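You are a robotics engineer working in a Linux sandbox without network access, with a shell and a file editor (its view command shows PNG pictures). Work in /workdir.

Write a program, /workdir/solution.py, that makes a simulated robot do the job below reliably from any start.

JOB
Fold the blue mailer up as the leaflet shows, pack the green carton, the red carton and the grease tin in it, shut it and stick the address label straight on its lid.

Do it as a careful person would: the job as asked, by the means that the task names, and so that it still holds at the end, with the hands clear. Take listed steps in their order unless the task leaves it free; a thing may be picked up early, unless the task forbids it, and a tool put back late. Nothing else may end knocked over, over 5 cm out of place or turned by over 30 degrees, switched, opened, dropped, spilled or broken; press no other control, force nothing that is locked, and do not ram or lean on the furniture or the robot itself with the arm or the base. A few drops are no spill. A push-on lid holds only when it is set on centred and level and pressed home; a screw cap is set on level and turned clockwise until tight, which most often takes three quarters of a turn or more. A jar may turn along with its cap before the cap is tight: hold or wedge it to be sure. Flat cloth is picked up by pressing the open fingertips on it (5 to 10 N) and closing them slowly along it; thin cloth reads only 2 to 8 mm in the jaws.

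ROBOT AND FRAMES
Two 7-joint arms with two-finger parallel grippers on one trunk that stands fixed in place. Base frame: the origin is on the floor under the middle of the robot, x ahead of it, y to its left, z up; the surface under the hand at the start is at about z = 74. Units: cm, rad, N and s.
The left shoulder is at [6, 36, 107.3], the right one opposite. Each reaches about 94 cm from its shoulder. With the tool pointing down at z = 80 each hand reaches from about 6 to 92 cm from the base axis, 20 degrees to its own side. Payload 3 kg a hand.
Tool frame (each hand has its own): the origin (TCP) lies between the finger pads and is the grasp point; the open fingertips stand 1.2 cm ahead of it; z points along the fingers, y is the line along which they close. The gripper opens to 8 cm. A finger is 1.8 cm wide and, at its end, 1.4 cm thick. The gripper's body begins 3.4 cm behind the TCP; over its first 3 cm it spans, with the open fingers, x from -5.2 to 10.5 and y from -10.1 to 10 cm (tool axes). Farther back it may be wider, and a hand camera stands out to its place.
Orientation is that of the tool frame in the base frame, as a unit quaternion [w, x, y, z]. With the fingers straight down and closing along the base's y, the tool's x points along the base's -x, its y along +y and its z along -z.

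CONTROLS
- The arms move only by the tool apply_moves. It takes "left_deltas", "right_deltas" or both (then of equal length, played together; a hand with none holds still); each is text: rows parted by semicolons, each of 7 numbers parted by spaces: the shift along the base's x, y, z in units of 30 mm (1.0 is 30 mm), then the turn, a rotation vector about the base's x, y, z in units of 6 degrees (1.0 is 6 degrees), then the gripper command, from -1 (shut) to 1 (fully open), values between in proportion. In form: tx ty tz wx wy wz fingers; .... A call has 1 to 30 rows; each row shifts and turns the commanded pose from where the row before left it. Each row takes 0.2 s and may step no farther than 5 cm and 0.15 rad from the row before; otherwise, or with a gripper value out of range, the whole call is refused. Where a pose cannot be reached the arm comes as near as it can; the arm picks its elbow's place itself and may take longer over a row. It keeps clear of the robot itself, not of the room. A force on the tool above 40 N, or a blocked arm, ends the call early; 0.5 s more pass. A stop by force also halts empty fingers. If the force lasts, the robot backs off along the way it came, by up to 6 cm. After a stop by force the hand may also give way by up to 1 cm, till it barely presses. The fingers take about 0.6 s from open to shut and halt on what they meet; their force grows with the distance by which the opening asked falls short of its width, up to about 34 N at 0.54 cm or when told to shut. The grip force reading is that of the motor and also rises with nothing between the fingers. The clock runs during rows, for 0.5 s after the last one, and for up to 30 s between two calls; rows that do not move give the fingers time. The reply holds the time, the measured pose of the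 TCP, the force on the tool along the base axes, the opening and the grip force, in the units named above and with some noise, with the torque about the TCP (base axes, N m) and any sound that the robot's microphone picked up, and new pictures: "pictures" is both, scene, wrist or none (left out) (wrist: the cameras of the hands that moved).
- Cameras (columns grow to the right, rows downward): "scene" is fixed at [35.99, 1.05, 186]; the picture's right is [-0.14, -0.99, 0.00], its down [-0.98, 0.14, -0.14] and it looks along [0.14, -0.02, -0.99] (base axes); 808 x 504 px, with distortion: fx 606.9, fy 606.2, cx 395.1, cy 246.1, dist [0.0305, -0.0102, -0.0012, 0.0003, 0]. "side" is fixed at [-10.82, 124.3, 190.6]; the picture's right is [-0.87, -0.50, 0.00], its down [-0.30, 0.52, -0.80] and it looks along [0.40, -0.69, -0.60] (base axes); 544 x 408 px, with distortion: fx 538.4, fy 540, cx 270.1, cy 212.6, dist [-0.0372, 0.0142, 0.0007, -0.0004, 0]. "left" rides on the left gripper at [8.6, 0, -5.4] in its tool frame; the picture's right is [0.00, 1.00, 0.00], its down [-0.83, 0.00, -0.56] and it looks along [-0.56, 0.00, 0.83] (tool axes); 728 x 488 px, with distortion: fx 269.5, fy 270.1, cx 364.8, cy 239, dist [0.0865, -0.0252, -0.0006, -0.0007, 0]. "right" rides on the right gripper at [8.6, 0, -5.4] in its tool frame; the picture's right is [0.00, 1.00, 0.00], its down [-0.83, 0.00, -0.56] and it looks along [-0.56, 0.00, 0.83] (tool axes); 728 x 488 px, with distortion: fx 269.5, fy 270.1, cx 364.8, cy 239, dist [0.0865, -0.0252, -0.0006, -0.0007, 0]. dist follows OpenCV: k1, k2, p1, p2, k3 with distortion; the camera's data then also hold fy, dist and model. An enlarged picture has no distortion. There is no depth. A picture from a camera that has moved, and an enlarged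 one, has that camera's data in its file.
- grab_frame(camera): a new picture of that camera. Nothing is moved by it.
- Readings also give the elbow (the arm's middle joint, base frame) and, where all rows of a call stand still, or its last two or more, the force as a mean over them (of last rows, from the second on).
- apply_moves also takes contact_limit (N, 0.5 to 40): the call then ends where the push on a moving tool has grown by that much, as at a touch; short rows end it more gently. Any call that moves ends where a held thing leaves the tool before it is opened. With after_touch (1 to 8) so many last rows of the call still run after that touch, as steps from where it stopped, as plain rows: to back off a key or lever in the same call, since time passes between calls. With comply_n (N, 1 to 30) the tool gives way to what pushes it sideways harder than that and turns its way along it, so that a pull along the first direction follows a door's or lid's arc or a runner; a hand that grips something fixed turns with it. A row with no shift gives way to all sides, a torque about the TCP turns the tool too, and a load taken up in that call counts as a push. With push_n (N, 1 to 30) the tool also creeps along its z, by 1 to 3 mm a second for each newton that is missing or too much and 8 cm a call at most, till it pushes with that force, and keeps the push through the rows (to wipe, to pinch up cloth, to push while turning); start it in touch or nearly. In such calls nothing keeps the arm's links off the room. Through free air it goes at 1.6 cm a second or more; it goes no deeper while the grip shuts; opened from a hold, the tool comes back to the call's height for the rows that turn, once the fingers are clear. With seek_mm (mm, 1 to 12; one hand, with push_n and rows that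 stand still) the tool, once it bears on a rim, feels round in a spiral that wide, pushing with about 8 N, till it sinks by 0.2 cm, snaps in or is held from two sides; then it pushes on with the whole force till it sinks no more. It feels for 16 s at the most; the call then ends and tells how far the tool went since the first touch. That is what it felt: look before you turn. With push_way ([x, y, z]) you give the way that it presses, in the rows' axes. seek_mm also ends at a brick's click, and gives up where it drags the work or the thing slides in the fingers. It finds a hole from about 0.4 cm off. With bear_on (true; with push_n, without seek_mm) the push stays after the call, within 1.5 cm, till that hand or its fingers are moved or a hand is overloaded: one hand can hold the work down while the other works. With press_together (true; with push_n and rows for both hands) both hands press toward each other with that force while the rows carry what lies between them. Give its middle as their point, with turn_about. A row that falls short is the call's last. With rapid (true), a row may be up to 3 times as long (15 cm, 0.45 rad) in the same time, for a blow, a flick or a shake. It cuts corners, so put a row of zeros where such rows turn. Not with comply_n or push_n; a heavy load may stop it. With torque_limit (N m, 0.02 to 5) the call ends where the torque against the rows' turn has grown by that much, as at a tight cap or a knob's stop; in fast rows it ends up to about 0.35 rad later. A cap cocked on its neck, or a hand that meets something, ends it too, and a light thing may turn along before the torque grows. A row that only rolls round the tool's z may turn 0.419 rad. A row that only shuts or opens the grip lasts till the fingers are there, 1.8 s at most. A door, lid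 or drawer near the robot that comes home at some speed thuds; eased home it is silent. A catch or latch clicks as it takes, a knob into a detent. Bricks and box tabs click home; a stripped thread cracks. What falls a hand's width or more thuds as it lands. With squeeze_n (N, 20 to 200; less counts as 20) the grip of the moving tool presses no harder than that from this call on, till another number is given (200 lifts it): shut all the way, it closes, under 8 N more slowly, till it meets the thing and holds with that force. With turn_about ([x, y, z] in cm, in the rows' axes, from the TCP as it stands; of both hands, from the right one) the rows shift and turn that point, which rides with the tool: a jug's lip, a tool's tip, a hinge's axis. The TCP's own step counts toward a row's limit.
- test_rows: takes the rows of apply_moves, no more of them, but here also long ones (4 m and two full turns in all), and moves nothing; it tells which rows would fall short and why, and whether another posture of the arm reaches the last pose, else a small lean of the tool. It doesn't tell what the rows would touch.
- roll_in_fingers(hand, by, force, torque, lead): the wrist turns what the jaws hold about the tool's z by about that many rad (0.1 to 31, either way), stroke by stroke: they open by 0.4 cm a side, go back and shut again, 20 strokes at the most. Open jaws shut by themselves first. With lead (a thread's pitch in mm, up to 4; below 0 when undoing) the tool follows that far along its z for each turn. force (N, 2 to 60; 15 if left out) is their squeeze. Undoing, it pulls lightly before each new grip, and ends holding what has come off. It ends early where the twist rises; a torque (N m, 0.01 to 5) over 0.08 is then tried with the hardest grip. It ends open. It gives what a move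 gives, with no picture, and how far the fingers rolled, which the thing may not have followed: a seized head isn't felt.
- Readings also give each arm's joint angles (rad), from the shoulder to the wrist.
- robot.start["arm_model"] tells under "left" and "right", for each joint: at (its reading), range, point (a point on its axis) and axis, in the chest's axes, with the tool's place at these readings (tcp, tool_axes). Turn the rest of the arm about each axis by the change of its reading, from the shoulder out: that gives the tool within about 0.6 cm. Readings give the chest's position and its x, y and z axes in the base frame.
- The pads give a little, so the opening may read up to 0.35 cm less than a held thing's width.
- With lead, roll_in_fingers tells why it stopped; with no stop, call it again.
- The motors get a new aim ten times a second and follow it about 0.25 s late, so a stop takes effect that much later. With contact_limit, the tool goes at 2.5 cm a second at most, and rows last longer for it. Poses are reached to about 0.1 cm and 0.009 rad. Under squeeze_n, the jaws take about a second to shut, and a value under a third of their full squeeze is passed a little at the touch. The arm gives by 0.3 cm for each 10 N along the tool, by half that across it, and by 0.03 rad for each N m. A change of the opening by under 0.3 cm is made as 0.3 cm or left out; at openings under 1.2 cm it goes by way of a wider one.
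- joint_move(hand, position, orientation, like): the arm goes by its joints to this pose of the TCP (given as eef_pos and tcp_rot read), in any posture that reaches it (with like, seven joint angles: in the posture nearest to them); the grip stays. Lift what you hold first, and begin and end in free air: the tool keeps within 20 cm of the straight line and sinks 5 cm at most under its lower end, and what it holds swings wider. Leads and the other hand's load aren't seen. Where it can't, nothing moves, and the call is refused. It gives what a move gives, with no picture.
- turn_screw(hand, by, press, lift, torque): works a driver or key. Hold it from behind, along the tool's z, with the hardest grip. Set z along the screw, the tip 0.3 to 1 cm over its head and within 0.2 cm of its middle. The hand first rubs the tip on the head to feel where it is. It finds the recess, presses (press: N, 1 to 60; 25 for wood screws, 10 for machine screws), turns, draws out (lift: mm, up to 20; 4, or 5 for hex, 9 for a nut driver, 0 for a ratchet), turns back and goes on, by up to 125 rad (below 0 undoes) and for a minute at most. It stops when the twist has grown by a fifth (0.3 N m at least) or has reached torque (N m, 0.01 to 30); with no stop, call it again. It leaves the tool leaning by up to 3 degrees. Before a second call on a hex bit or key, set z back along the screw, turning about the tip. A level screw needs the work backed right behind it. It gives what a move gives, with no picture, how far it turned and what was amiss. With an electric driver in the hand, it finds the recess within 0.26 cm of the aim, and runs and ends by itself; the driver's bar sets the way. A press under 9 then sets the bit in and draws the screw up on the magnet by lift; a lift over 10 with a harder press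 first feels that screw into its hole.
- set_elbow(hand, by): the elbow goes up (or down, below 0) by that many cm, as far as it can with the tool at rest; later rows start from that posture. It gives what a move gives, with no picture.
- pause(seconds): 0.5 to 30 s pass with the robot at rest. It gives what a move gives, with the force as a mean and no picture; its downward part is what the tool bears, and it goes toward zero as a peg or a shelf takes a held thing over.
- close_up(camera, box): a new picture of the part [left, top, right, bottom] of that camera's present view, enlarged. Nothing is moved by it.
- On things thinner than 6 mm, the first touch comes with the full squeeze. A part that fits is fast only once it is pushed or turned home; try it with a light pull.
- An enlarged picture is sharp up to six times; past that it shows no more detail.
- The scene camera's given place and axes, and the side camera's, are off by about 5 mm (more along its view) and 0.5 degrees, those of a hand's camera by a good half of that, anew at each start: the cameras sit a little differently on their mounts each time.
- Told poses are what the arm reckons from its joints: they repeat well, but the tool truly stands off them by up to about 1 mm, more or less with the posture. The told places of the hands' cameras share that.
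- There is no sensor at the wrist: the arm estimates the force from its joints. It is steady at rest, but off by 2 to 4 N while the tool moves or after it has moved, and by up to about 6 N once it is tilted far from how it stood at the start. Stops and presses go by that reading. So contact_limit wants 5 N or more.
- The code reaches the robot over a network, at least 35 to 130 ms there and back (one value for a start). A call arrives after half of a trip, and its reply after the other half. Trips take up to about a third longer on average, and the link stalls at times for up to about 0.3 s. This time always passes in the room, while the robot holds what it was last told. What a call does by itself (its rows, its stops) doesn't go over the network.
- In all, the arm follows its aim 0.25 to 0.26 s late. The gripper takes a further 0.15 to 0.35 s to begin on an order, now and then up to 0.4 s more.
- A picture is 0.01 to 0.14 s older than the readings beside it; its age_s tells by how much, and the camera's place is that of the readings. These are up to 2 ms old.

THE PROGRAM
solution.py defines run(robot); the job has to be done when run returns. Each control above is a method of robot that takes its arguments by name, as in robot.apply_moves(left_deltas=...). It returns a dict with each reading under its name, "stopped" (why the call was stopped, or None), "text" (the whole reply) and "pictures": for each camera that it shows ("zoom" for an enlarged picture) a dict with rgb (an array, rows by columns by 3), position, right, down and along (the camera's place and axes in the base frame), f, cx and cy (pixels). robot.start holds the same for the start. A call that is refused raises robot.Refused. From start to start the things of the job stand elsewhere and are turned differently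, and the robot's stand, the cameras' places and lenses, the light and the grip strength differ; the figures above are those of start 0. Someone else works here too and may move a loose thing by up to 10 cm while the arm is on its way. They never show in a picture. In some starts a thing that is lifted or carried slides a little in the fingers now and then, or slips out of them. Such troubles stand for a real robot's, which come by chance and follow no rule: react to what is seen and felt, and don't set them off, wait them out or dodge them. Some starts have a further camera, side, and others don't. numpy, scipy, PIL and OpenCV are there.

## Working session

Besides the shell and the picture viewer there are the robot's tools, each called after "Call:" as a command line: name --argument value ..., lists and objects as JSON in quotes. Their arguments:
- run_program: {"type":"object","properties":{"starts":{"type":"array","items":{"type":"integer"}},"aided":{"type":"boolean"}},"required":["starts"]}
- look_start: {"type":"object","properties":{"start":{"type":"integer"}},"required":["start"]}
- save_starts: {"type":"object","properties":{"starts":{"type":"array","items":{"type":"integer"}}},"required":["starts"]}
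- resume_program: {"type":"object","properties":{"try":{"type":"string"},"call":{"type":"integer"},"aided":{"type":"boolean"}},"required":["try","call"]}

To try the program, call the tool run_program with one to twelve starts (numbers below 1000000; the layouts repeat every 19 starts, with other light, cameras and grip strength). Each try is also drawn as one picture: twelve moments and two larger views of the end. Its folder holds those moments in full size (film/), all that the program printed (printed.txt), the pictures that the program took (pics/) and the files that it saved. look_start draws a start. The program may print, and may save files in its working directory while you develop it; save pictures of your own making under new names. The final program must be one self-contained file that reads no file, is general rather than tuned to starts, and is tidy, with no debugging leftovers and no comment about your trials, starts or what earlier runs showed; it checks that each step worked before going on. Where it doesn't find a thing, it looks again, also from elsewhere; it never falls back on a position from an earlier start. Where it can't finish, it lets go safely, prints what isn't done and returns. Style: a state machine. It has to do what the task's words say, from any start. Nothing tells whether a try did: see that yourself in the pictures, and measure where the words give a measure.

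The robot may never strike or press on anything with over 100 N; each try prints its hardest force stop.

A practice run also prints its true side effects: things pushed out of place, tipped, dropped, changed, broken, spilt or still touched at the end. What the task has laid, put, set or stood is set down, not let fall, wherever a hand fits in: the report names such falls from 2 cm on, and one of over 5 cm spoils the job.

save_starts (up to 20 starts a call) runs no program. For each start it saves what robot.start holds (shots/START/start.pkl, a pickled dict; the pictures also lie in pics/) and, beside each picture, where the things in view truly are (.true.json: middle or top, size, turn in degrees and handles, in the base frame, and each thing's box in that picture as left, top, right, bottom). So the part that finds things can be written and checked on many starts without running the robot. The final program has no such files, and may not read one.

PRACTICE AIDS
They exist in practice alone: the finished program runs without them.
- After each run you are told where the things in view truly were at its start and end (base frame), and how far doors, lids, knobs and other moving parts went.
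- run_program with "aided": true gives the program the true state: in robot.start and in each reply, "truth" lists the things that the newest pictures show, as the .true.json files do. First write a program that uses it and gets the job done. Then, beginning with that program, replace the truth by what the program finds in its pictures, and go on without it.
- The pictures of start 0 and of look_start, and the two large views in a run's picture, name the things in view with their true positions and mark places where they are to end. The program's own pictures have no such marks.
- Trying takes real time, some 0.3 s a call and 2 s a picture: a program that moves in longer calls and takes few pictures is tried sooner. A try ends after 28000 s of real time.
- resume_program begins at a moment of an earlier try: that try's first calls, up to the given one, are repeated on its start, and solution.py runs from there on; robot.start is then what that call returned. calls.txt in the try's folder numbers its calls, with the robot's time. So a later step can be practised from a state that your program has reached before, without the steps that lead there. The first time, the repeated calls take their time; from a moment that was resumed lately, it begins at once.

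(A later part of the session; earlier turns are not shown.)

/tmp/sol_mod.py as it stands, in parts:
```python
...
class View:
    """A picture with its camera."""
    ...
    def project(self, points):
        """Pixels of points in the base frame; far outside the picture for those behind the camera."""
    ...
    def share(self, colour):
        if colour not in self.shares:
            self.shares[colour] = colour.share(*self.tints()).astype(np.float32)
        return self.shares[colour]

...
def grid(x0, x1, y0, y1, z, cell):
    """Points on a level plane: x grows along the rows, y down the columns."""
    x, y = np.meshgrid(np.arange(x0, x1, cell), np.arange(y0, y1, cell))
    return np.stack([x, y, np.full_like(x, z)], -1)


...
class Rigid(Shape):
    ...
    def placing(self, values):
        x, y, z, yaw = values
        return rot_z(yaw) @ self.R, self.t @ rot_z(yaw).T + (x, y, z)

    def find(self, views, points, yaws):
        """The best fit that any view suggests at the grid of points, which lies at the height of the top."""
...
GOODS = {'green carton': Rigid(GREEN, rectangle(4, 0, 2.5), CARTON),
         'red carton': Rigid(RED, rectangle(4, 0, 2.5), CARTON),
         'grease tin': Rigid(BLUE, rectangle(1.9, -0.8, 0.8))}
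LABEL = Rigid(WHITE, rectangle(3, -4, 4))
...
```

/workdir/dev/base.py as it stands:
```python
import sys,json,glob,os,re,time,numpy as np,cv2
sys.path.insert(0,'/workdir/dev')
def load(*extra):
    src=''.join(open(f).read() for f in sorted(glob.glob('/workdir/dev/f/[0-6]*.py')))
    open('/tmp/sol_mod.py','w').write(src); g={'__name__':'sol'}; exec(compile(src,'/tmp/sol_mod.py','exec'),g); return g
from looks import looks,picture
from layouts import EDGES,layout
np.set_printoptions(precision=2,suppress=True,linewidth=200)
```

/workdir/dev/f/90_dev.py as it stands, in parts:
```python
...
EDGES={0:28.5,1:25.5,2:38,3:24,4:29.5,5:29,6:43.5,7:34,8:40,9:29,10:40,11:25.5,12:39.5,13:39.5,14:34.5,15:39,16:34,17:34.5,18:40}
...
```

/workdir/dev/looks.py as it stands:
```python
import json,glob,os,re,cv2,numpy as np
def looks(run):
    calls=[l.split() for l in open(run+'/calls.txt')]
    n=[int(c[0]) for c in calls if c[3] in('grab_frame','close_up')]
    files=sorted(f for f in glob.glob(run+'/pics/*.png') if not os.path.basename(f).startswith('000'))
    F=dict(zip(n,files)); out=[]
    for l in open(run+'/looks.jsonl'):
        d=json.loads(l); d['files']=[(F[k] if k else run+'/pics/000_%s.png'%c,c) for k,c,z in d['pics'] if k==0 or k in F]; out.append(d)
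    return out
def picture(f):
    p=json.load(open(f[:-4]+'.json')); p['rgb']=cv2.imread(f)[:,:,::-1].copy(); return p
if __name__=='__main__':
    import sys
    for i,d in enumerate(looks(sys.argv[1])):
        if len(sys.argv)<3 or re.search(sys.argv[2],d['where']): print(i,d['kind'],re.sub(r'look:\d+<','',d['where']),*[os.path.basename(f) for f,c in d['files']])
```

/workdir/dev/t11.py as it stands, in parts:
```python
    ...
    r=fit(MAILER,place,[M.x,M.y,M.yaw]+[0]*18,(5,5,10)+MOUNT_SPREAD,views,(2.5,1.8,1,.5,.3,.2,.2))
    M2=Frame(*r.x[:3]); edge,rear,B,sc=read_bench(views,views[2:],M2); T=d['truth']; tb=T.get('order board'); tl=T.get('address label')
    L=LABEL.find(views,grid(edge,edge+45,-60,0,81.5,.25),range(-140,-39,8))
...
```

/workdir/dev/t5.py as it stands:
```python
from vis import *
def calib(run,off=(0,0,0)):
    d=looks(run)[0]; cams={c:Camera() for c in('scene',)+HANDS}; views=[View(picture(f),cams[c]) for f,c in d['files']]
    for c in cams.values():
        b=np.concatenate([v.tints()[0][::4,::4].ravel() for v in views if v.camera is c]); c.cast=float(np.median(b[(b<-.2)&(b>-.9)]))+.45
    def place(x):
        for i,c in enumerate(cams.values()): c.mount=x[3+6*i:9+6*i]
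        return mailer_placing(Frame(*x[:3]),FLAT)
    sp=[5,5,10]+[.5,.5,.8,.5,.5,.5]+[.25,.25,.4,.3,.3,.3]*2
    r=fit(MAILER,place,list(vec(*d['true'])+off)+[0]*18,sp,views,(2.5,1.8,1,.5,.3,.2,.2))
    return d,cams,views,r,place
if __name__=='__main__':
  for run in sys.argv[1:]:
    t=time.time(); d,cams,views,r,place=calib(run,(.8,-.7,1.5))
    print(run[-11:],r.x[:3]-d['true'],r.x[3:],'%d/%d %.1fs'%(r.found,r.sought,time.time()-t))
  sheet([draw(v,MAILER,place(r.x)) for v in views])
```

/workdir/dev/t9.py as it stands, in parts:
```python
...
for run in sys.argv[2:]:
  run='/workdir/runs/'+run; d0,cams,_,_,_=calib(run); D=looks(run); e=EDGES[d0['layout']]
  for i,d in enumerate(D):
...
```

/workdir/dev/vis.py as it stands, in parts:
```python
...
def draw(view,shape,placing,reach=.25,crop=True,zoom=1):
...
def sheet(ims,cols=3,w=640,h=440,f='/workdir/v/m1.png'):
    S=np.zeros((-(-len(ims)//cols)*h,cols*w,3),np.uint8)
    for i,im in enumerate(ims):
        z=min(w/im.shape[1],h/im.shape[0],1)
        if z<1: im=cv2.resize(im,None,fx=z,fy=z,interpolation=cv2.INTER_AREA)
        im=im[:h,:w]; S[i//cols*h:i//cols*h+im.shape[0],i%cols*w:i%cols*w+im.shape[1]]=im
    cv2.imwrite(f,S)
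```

```bash
cd /workdir/dev; cat > t12.py <<'E'
from vis import *
from t5 import calib
ims=[]
for run in sys.argv[1:]:
  run='/workdir/runs/'+run; d0,cams,_,_,_=calib(run); D=looks(run); e=EDGES[d0['layout']]
  for i,d in enumerate(D):
    if d['kind'] not in('label','held','end'): continue
    views=[View(picture(f),cams[c]) for f,c in d['files']]; T=d['truth'].get('address label')
    if d['kind']=='label':
        x,y=T['centre'][:2]; r=LABEL.find(views,grid(x-14,x+14,y-14,y+14,81.5,.25),range(-140,-39,8)); print(run[-2:],i,r.x is not None and r.x-(*T['centre'],T['yaw']),r[1:])
        ims+=[draw(v,LABEL,LABEL.placing(r.x),.15) for v in views]
    elif d['kind']=='held': print(T); ims+=[np.uint8(v.rgb[:,:,::-1]) for v in views[:2]]
    else:
        x,y=T['centre'][:2]; r=LABEL.find(views,grid(x-14,x+14,y-14,y+14,81.1,.25),range(-140,-39,8)); print(run[-2:],i,r.x is not None and r.x-(*T['centre'],T['yaw']),r[1:])
        ims+=[draw(v,LABEL,LABEL.placing(r.x),.15) for v in views[:1]]
sheet(ims,7,270,220)
E
python3 t12.py 092_start21 092_start25 095_start22 095_start27
```

```text
21 47 [-0.01  0.02  0.32  0.34] (np.int64(112), 112)
21 48 [ 0.01 -0.    0.19  0.88] (np.int64(148), 223)
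{'name': 'address label', 'centre': [55.8, -4.1, 87.5], 'size': [6.0, 8.0, 0.0], 'yaw': -91.0, 'tilt': 40, 'foot_top_z': [84.9, 90.0]}
21 55 [-0.07 -0.    0.01 -0.08] (np.int64(325), 336)
25 47 [ 0.12 -0.06  0.23  0.  ] (np.int64(218), 224)
25 48 [ 0.23  0.1  -0.18  1.67] (np.int64(90), 223)
{'name': 'address label', 'centre': [55.3, -1.6, 87.6], 'size': [6.0, 8.0, 0.0], 'yaw': -89.0, 'tilt': 39, 'foot_top_z': [85.1, 90.2]}
25 55 [ 0.1  -0.04  0.03 -0.06] (np.int64(315), 335)
22 47 [-0.19  0.04  0.15 -0.13] (np.int64(203), 224)
22 48 [-0.19  0.03  0.15  0.05] (np.int64(147), 223)
{'name': 'address label', 'centre': [50.9, -1.4, 87.3], 'size': [6.0, 8.0, 0.0], 'yaw': -90.0, 'tilt': 40, 'foot_top_z': [84.7, 89.8]}
22 55 [-0.06  0.   -0.03  0.09] (np.int64(323), 333)
27 47 [-0.2  -0.06  0.12  0.08] (np.int64(214), 224)
27 48 [-0.21 -0.07  0.13  0.15] (np.int64(162), 223)
{'name': 'address label', 'centre': [57.0, -2.1, 87.2], 'size': [6.0, 8.0, 0.0], 'yaw': -90.0, 'tilt': 40, 'foot_top_z': [84.7, 89.7]}
27 55 [-0.08 -0.06  0.05 -0.67] (np.int64(315), 336)
```

View /workdir/v/m1.png

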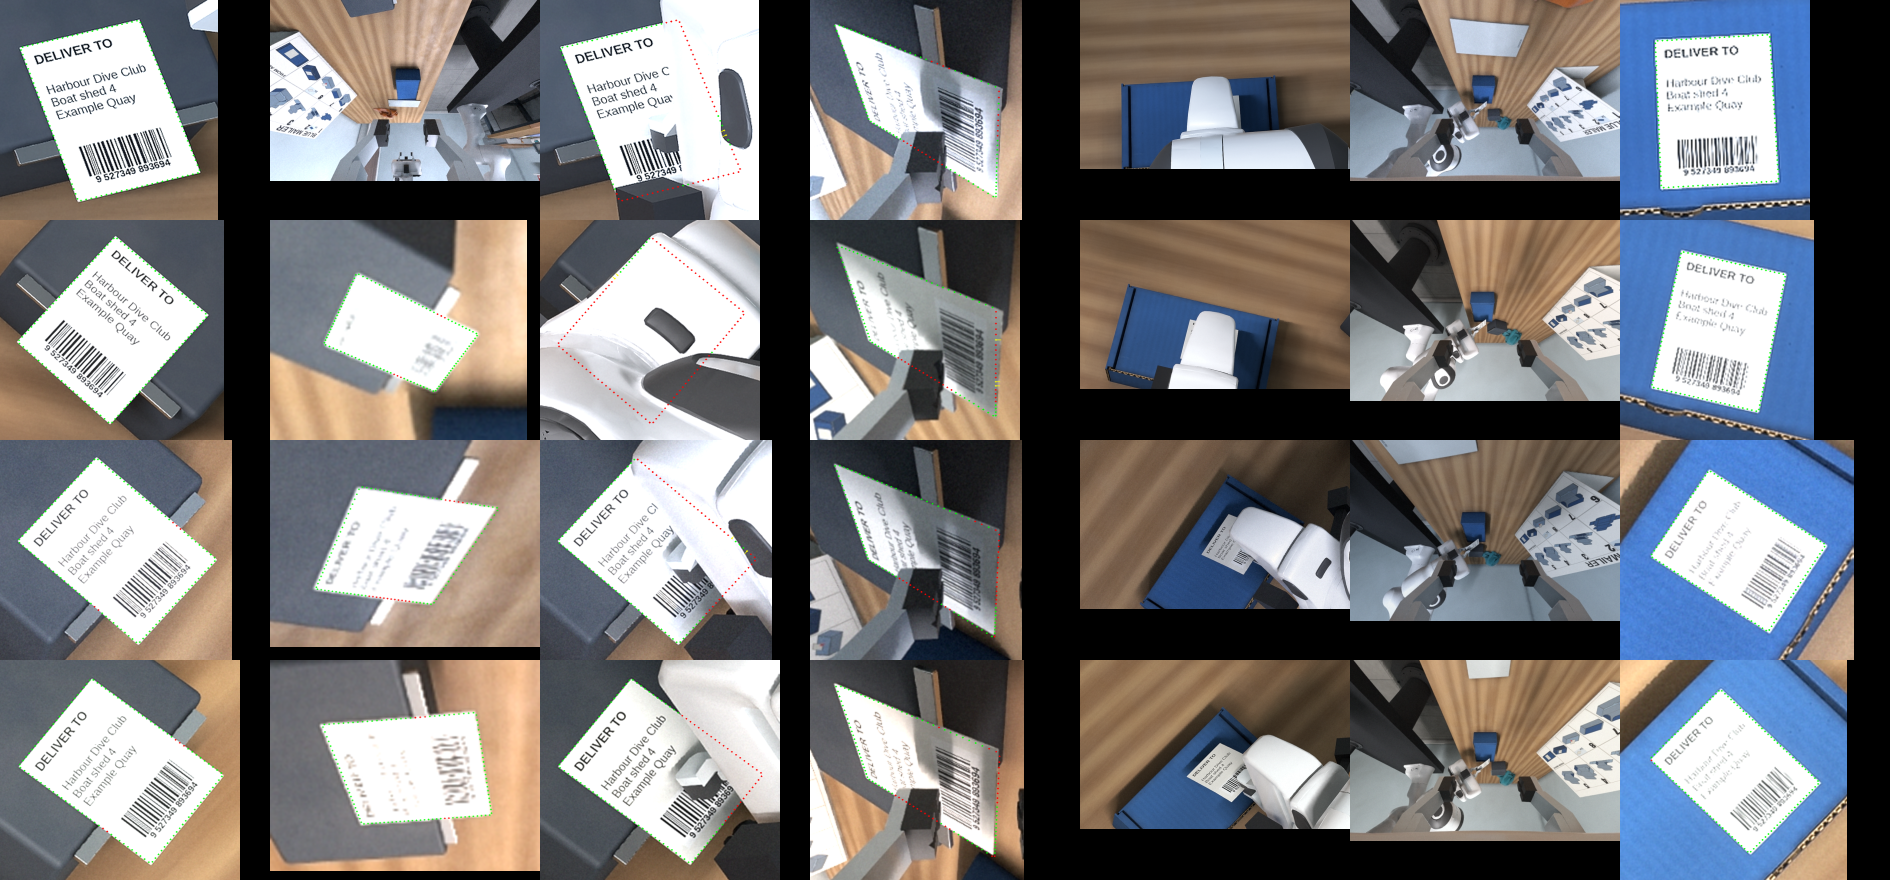

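```bash
cd /workdir/dev; cat > t13.py <<'E'
from vis import *
from t5 import calib
ims=[]
for run,i in (('095_start22',20),('095_start22',21),('095_start34',20)):
    run='/workdir/runs/'+run; d0,cams,_,_,_=calib(run); d=looks(run)[i]
    views=[View(picture(f),cams[c]) for f,c in d['files']]; T=d['truth'].get(d['name']); S=GOODS[d['name']]
    x=(*T['centre'][:2],76.4,T['yaw'])
    for v in views:
        ims.append(draw(v,S,S.placing(x),.15))
    v=views[1]; px=v.project(x[:3]).astype(int); r=int(7*270/np.linalg.norm(v.position-x[:3])); s=v.share(S.colour)[max(px[1]-r,0):px[1]+r,max(px[0]-r,0):px[0]+r]
    ims.append(cv2.resize(np.uint8(np.dstack([s]*3)*255),(300,300)))
sheet(ims,3,420,300)
E
python3 t13.py
```

```text
(no output)
```

View /workdir/v/m1.png

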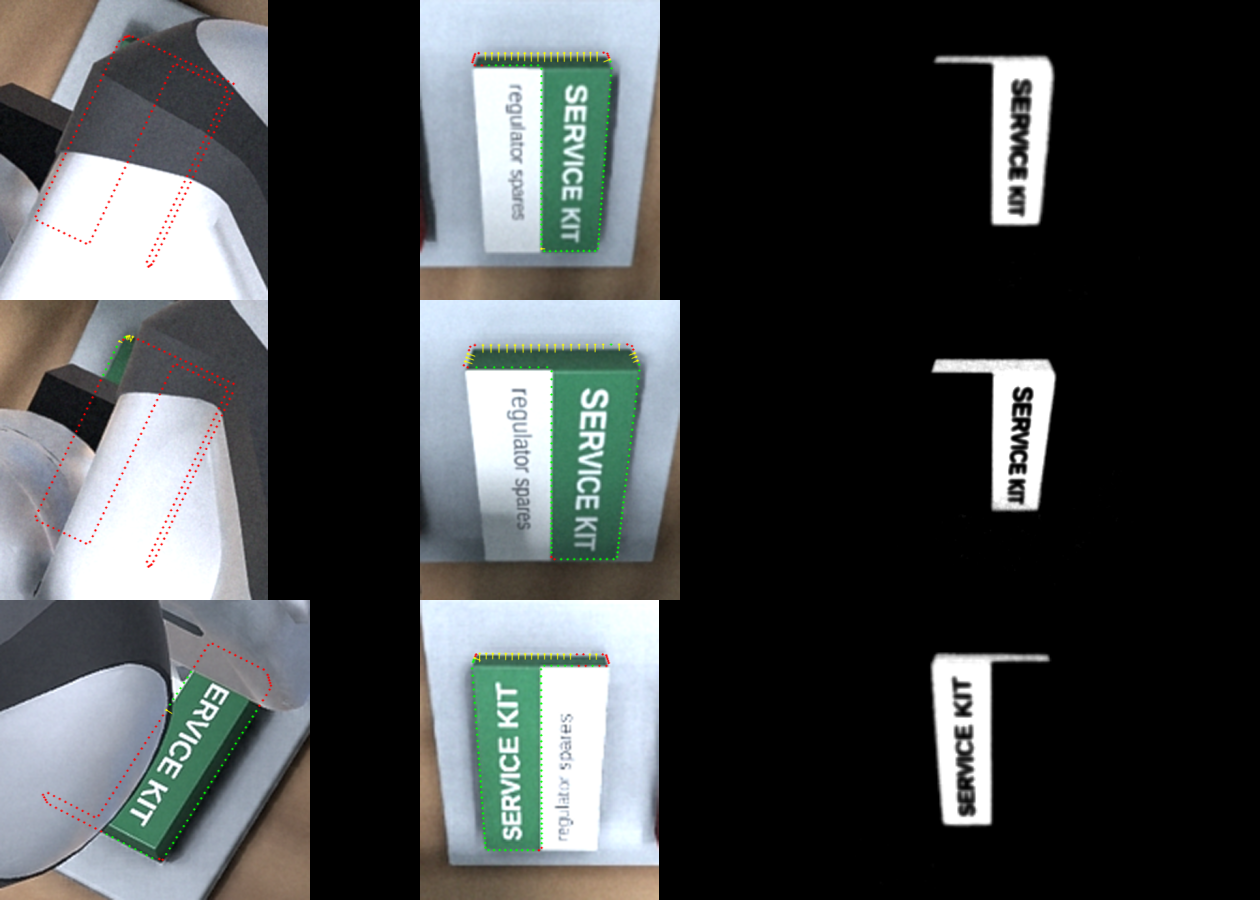

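```bash
cd /workdir; cat runs/094_start20/printed.txt | tail -14; tail -8 runs/095_start20/log.txt | cut -c1-220; for r in 23 34 31; do echo == $r; tail -6 runs/095_start$r/log.txt | cut -c1-250; done; cat dev/k6.py | head -60
```

```text
left hand would fall short: row 1 (row 1: joint 4 at its end (1 is at the shoulder); short by 2.8 cm and 0.122 rad; another posture of the arm reaches the last pose)
0 29 77 ['ok', 'ok', 'ok', '0.7', '3.0', '5.3']
0 29 83 ['ok', 'ok', 'ok', '0.7', '3.0', '5.3']
0 29 90 ['ok', 'ok', 'ok', '0.6', '2.9', '4.6']
0 38 77 ['ok', 'ok', 'ok', '1.9', '4.4', '6.4']
0 38 83 ['ok', 'ok', 'ok', '1.9', '4.4', '6.4']
0 38 90 ['ok', 'ok', 'ok', '1.6', '3.5', '5.6']
-90 29 77 ['ok', 'ok', 'ok', '0.7', '3.0', '5.3']
-90 29 83 ['ok', 'ok', 'ok', '0.7', '3.0', '5.3']
-90 29 90 ['ok', 'ok', 'ok', '0.6', '2.9', '4.6']
-90 38 77 ['ok', 'ok', 'ok', '1.9', '4.4', '6.4']
-90 38 83 ['ok', 'ok', 'ok', '1.9', '4.4', '6.4']
-90 38 90 ['ok', 'ok', 'ok', '1.6', '5.2', '5.6']
#228 t=451 pick:903 | l e4.67 F3,2,1 o6.18 el13,38  roached as far as the arm can: row 1 (row 1: the arm would meet the robot's body; short by 1.6 cm and 0.0 rad)
#229 t=452 pick:903 | l e4.67 F3,3,1 o6.18 el13,38  roached as far as the arm can: row 1 (row 1: the arm would meet the robot's body; short by 1.6 cm and 0.0 rad)
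#230 t=452 pick:903 | l e4.67 F3,2,1 o6.18 el13,38  roached as far as the arm can: row 1 (row 1: the arm would meet the robot's body; short by 1.6 cm and 0.0 rad)
#231 t=453 pick:903 | l e4.67 F3,2,1 o6.18 el13,38  roached as far as the arm can: row 1 (row 1: the arm would meet the robot's body; short by 1.6 cm and 0.0 rad)
#232 t=454 pick:903 | l e4.67 F3,2,0 o6.18 el13,38  roached as far as the arm can: row 1 (row 1: the arm would meet the robot's body; short by 1.6 cm and 0.0 rad)
#233 t=455 pick:903 | l e4.67 F3,2,0 o6.18 el13,38  roached as far as the arm can: row 1 (row 1: the arm would meet the robot's body; short by 1.6 cm and 0.0 rad)
FAILED pack Trouble('a hand does not get to its aim') 
      AT [53.52, -0.03, -89.44] F=90 Lo=90 Lt=84 Li=96 LF=90 LB=90
== 23
#228 t=453 pick:901 | l e0.06 F-1,-1,0 o6.17 el27,29 
      GOOD grease tin [64.2, 32.0, 75.6] 96.0 0
#231 t=457 pick:903 | l e0.08 F1,1,0 o4.94 el30,28 
#232 t=459 pick:904 | l e0.05 F-2,1,1 o4.27 el25,29 stopped in row 6 (left hand): the held thing left the tool; the commanded pose is now the measu
FAILED pack Trouble('stopped in row 6 (left hand): the held thing left the tool; the commanded pose is now the measured one') 
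      AT [57.49, -0.15, -90.05] Lo=90 Lt=93 Li=87 LF=90 LB=90
== 34
#222 t=445 pick:901 | l e0.21 F0,1,1 o6.22 el24,30 
      GOOD grease tin [56.4, 42.1, 75.6] 177.0 0
#225 t=449 pick:903 | l e0.24 F1,0,4 o4.89 el28,30 
#226 t=451 pick:904 | l e0.23 F0,0,1 o3.92 el22,31 stopped in row 6 (left hand): the held thing left the tool; the commanded pose is now the measu
FAILED pack Trouble('stopped in row 6 (left hand): the held thing left the tool; the commanded pose is now the measured one') 
      AT [58.0, -1.18, -90.0] Rw=1 Lo=90 Lt=89 Li=90 LF=90 LB=90
== 31
#38 t=80 take_front_wall:673 | l e0.03 F-1,0,2 o0.29 el23,24 
#39 t=82 back_wall:765 | r e0.03 F0,-2,-1 o0.00 el24,-22 
#40 t=88 back_wall:766 | r e0.53 F-2,-1,12 o0.00 el28,-19 
#41 t=94 back_wall:767 | l e0.03 F0,1,1 o0.00 el34,24 stopped in row 20 (left hand): the held thing left the tool; the commanded pose is now the meas
FAILED back_wall Trouble('stopped in row 20 (left hand): the held thing left the tool; the commanded pose is now the measured one') 
      AT [50.92, -6.57, -96.2] F=84 B=26 Ro=1 RF=-12 RB=1 LF=-12
"""reach / joint margins / arm-arm clearance over all layouts"""
_n=__name__; __name__='x'; exec(open('/workdir/dev/k5.py').read()); __name__=_n
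def spheres(A,q,g):
    t,R,P,Z=A.fk(q); W=P[4]; f=W-P[3]; z5=Z[4]*np.sign(Z[4]@f); off=t-R[:,2]*20.7-W
    side=np.cross(off,-R[:,2]); side/=np.linalg.norm(side)
    S=[(W+side*k,5.3) for k in (-1,3,7)]+[(W-z5*k+side*7.5,3.3) for k in (7,12,17)]+[(W-z5*k,5.8) for k in (24,30,36)]+[(P[3],7)]
    S+=[(t-R[:,2]*k,4.6) for k in (13,17,21,24.5)]+[(t+R@vec(0,y,-7.3),3.0) for y in (-7.5,-4,0,4,7.5)]+[(t+R@vec(9.2,0,-7.5),2.5)]
    return np.array([s[0] for s in S]),np.array([s[1] for s in S])
def swivel(A,q,p,R,y):
    for k in range(200):
        a,Q,P,Z=A.fk(q); J=np.vstack([np.cross(Z,a-P).T/100,Z.T*.3]); n=np.linalg.svd(J)[2][-1]
        d=(A.fk(q+n*.01)[2][3][1]-P[3][1])/.01; e=y-P[3][1]
        if abs(e)<.2: break
        q=track(A,q+n*np.clip(e/d,-.05,.05),p,R)
    return q
def sim(i,ey=37,r=None):
    r=r or dry(i); S=r.start; A={h:Arm(h,S) for h in HANDS}; sg=dict(left=1,right=-1)
    QP={h:swivel(A[h],track(A[h],np.array(PARK_JOINTS),PARK[h].p,PARK[h].R),PARK[h].p,PARK[h].R,ey*sg[h]) for h in HANDS}
    q={h:np.array(S[h+'_joint angles']) for h in HANDS}; out={}
    def note(k,name,v):
        d=out.setdefault(k,{}); d[name]=min(d.get(name,99),v)
    for g in r.rec:
        name='<'.join(g[1].split('<')[:1])+'@'+g[6]+(g[7]>0 and g[6]=='side_wall')*'2'
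        for h in g[2]:
            p,R,_=g[3][h]; q[h]=track(A[h],q[h],p,R)
            if np.linalg.norm(p-PARK[h].p)<.05: q[h]=QP[h]
            m=np.minimum(q[h]-A[h].rg[:,0],A[h].rg[:,1]-q[h])
            note('near',name,A[h].rg[3,1]-q[h][3]); note('far',name,q[h][3]-.47); m[3]=9; note('j%d'%(m.argmin()+1),name,m.min())
            note('elbow',name,A[h].fk(q[h])[2][3][1]*sg[h]); note('miss',name,-np.linalg.norm(A[h].fk(q[h])[0]-p))
        (a,ra),(b,rb)=[spheres(A[h],q[h],g[3][h][2]) for h in HANDS]
        note('arms',name,(np.linalg.norm(a[:,None]-b,axis=-1)-ra[:,None]-rb).min())
    return out,QP
LIM=dict(near=.1,far=.3,arms=2.2,elbow=9,miss=-.3,**{'j%d'%k:.1 for k in range(1,8)})
def one(a): return sim(*a)
if __name__=='__main__':
    from multiprocessing import Pool
    Ls=list(map(int,sys.argv[2:])) or list(range(19))
    res=Pool(2).map(one,[(i,float(sys.argv[1])) for i in Ls])
    for k in LIM:
        agg={}
        for i,(out,QP) in zip(Ls,res):
            for n,v in out.get(k,{}).items():
                if v<LIM[k]: agg.setdefault(n,[]).append((v,i))
        if agg: print(k.upper(),' '.join('%s %.2f[%s]'%(re.sub(r'^(\w+)(:\d+)@\1$',r'\1\2',n),min(v)[0],','.join(str(i) for _,i in sorted(v)[:4])) for n,v in agg.items()))
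    print(QP['left'].round(2).tolist())
```

```bash
cd /workdir/dev; cat layouts.py | head -30; python3 - <<'E'
from base import *
for s in range(19):
    T={}
    for f in glob.glob(f'/workdir/shots/{s}/pics/*.true.json'):
        d=json.load(open(f)); d=d if isinstance(d,list) else d.get('things',d)
        for t in d: T[t['name']]=t
    print(s,EDGES[s],*['%s %s %s'%(n[:5],T[n]['centre'][:2],T[n].get('yaw')) if n in T else n[:5]+' -' for n in('green carton','red carton','grease tin','order board','address label')])
E
cat fake.py | head -70
```

```text
import json,glob,numpy as np
EDGES={0:28.5,1:25.5,2:38,3:24,4:29.5,5:29,6:43.5,7:34,8:40,9:29,10:40,11:25.5,12:39.5,13:39.5,14:34.5,15:39,16:34,17:34.5,18:40}
def layout(i):
    T={}
    for f in glob.glob('/workdir/shots/%d/pics/*.true.json'%i):
        d=json.load(open(f))
        for t in (d if isinstance(d,list) else d.get('things',d)): T[t['name']]=t
    return T
if __name__=='__main__':
    for i in range(19):
        T=layout(i); g=lambda n:(T[n]['centre'][:2]+[T[n].get('yaw')]) if n in T else None
        print(i,EDGES[i],*[g(n) for n in('blue mailer','order board','address label','mailer leaflet','orange towel','teal swim shirt')])
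    print([T.get(n) for n in('mailer leaflet',)],[layout(i).get('mailer leaflet') for i in range(19) if 'mailer leaflet' in layout(i)][:1])
0 28.5 green [63.1, 35.1] -100.0 red c [55.4, 36.4] -100.0 greas [47.9, 37.7] -100.0 order [55.2, 36.4] -100.0 addre [48.1, -36.6] -85.0
1 25.5 green [49.1, 29.9] -87.0 red c [41.3, 29.6] -87.0 greas [33.7, 29.2] -87.0 order [41.1, 29.6] -87.0 addre [39.4, -39.8] -73.0
2 38 green [51.4, 27.6] 86.0 red c [59.2, 27.0] 86.0 greas [66.8, 26.4] 86.0 order [59.4, 26.9] 86.0 addre [62.2, -43.7] -81.0
3 24 green [50.4, 41.0] -81.0 red c [42.7, 39.8] -81.0 greas [35.1, 38.7] -81.0 order [42.5, 39.8] -81.0 addre [45.2, -30.9] -99.0
4 29.5 green [48.9, 30.4] 96.0 red c [56.7, 31.2] 96.0 greas [64.2, 32.0] 96.0 order [56.9, 31.3] 96.0 addre [45.9, -39.8] -90.0
5 29 green [51.8, 42.3] 82.0 red c [59.5, 41.2] 82.0 greas [67.0, 40.2] 82.0 order - addre [48.2, -30.2] -97.0
6 43.5 green [83.4, 45.9] -93.0 red c [75.6, 46.3] -93.0 greas [68.0, 46.6] -93.0 order - addre [63.2, -23.8] -121.0
7 34 green [58.7, 44.0] 79.0 red c [66.3, 42.6] 79.0 greas [73.8, 41.2] 79.0 order [66.5, 42.5] 79.0 addre [49.0, -30.3] -67.0
8 40 green [58.7, 38.4] -177.0 red c [58.3, 46.2] -177.0 greas [57.9, 53.8] -177.0 order [58.3, 46.4] -177.0 addre [64.0, -29.9] -85.0
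9 29 green [55.3, 35.2] -85.0 red c [47.5, 34.5] -85.0 greas [39.9, 33.9] -85.0 order [47.3, 34.5] -85.0 addre [47.0, -31.1] -101.0
10 40 green [65.3, 30.2] -90.0 red c [57.5, 30.2] -90.0 greas [49.9, 30.3] -90.0 order [57.3, 30.2] -90.0 addre [54.9, -37.3] -99.0
11 25.5 green [48.3, 34.0] -94.0 red c [40.5, 34.6] -94.0 greas [32.9, 35.2] -94.0 order [40.3, 34.6] -94.0 addre [47.4, -32.6] -116.0
12 39.5 green [49.8, 25.7] 96.0 red c [57.5, 26.5] 96.0 greas [65.1, 27.2] 96.0 order [57.7, 26.5] 96.0 addre [56.4, -44.8] -79.0
13 39.5 green [54.5, 28.8] 83.0 red c [62.3, 27.9] 83.0 greas [69.8, 27.0] 83.0 order [62.5, 27.8] 83.0 addre [54.0, -44.9] -76.0
14 34.5 green [53.8, 49.3] -32.0 red c [49.6, 42.7] -32.0 greas [45.6, 36.3] -32.0 order [49.5, 42.6] -32.0 addre [59.1, -28.8] -100.0
15 39 green [55.6, 26.7] 177.0 red c [56.0, 34.5] 177.0 greas [56.4, 42.1] 177.0 order [56.0, 34.7] 177.0 addre [64.0, -36.3] -88.0
16 34 green [65.5, 34.0] -110.0 red c [58.2, 36.7] -110.0 greas [51.1, 39.3] -110.0 order [58.0, 36.8] -110.0 addre [53.1, -34.6] -90.0
17 34.5 green [61.0, 40.8] -96.0 red c [53.3, 41.6] -96.0 greas [45.7, 42.4] -96.0 order [53.1, 41.6] -96.0 addre [50.1, -26.1] -121.0
18 40 green [65.1, 27.5] -91.0 red c [57.3, 27.6] -91.0 greas [49.7, 27.7] -91.0 order [57.1, 27.6] -91.0 addre [58.6, -43.2] -100.0
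"""kinematic dry run"""
import sys,os,pickle,itertools,json
sys.path.insert(0,'/workdir/dev')
for f in ('00_head','10_arms','20_card','40_bench','50_moves','60_job'): exec(open('/workdir/dev/f/%s.py'%f).read())
from layouts import layout,EDGES
np.set_printoptions(precision=1,suppress=True,linewidth=200)
BOARD={5:(None),6:(75.4,46.2,-93)}
def lay(i):
    T=layout(i)
    def c(n): return T[n]['centre'][:2]+[T[n]['yaw']]
    if 'order board' in T: b=c('order board')
    elif 'red carton' in T: b=c('red carton')
    else:
        b=BOARD[i]
    l=c('address label'); L=Frame(*l); f=L.to_base((0,4.3,0))
    return T,Frame(*c('blue mailer')),Frame(*b),L,Frame(f[0],f[1],l[2])
class Fake:
    Refused=KeyError
    def __init__(s,i):
        s.start=pickle.load(open('/workdir/shots/%d/start.pkl'%i,'rb')); s.s={k:v for k,v in s.start.items() if k!='pictures'}; s.rec=[]; s.n=0; s.t=0
        s.P={h:(vec(*s.s[h+'_eef_pos']),DOWN.copy(),8) for h in HANDS}
    def reply(s):
        for h,(p,R,g) in s.P.items():
            x,y,z,w=Rotation.from_matrix(R).as_quat()
            s.s.update({h+'_eef_pos':p,h+'_tcp_rot':[w,x,y,z],h+'_opening':4.82 if abs(g-4.3)<.01 else g,h+'_joint angles':PARK_JOINTS})
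        s.s['text']='heard: click'; s.s['stopped']=None; return dict(s.s)
    def apply_moves(s,contact_limit=0,**k):
        s.n+=1; rows={h:[np.array(r.split(),float) for r in k[h+'_deltas'].split(';')] for h in HANDS if h+'_deltas' in k}
        f=sys._getframe(); names=[]
        while f:
            if f.f_code.co_name not in("play","go","move",'call','apply_moves','<module>','dry'): names.append('%s:%d'%(f.f_code.co_name,f.f_lineno))
            f=f.f_back
        for i in range(len(next(iter(rows.values())))):
            for h in rows:
                r=rows[h][i]; p,R,g=s.P[h]; assert np.linalg.norm(r[:3])*3<5 and np.radians(np.linalg.norm(r[3:6])*6)<.15,(r,names)
                s.P[h]=(p+3*r[:3],rot(r[3:6]*6)@R,(r[6]+1)*4)
            s.t+=.2; s.rec.append((s.n,'<'.join(names),tuple(rows),dict(s.P),s.job.mailer,dict(s.job.folds),s.state,s.job.side))
        s.t+=.6
        return s.reply()
    def pause(s,seconds): s.t+=seconds; return s.reply()
class Eyes:
    def __init__(s,arms): s.arms=arms
    def survey(s):
        T,M,B,L,F=s.lay; s.arms.park(); return M,Bench(s.edge,s.rear,Block(B,6,12.5),Block(F,6,5.9))
    def find_mailer(s,m,f,free): return m,f
    def find_good(s,name,*a):
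        B=s.lay[2]; sg=1 if 'green carton' not in s.lay[0] else np.sign(B.from_base(s.lay[0]['green carton']['centre'])[1])
        return Thing(B.to_base((0,sg*7.7*{'g':1,'r':0}[name[0]] if name!='grease tin' else -sg*7.7,2.4)),B.yaw if name!='grease tin' else 0)
    def find_label(s): return s.lay[3]
    def find_held_label(s,f): pass
def dry(i):
    r=Fake(i); j=r.job=Job(r); j.eyes.lay=lay(i); j.eyes.edge=EDGES[i]; j.eyes.rear=EDGES[i]+[50.5,51,54,55,51.5,49,53.5,50.5,52.5,50.5,50,50.5,53.5,54,53.5,50,55,55,53.5][i]; st='survey'
    while st!='done': r.state=st; st=getattr(j,st)()
    return r
BOX={'body':((-2.2,2.2),(-10.2,10.2),(-11,-3.4)),'block':((-5.3,-2.2),(-1.5,1.5),(-9.2,-4.6)),'cam':((7.4,11.1),(-2.2,2.2),(-9.5,-6.3)),'cam2':((8.5,9.8),(-2.2,2.2),(-6.3,-5.2)),'brk':((2,8),(-1,1),(-11.5,-9.5)),'link7':((-4.3,4.3),(-4.3,4.3),(-26,-11))}
_BX={}
def boxes(g):
    g=round(g,1)
    if g not in _BX:
        B=dict(BOX)
        for s in (1,-1):
            B['fin%d'%s]=((-.87,.87),tuple(sorted((s*g/2,s*(g/2+1.45)))),(-.67,1.28))
            B['fla%d'%s]=((-1,1),tuple(sorted((s*g/2,s*(g/2+2.1)))),(-1.6,-.67))
            B['flb%d'%s]=((-1,1),tuple(sorted((s*g/2,s*(g/2+2.8)))),(-3.4,-1.6))
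        a=np.array(list(B.values()),np.float32); P=[]
        for b in a:
            G=np.stack(np.meshgrid(*[np.linspace(u,v,max(2,int((v-u)/1.5)+1)) for u,v in b],indexing='ij'),-1); m=np.ones(G.shape[:3],bool); m[1:-1,1:-1,1:-1]=False; P.append(G[m])
        _BX[g]=list(B),a.mean(2),(a[...,1]-a[...,0])/2,np.vstack(P)
    return _BX[g]
def sdf(w,P):
```

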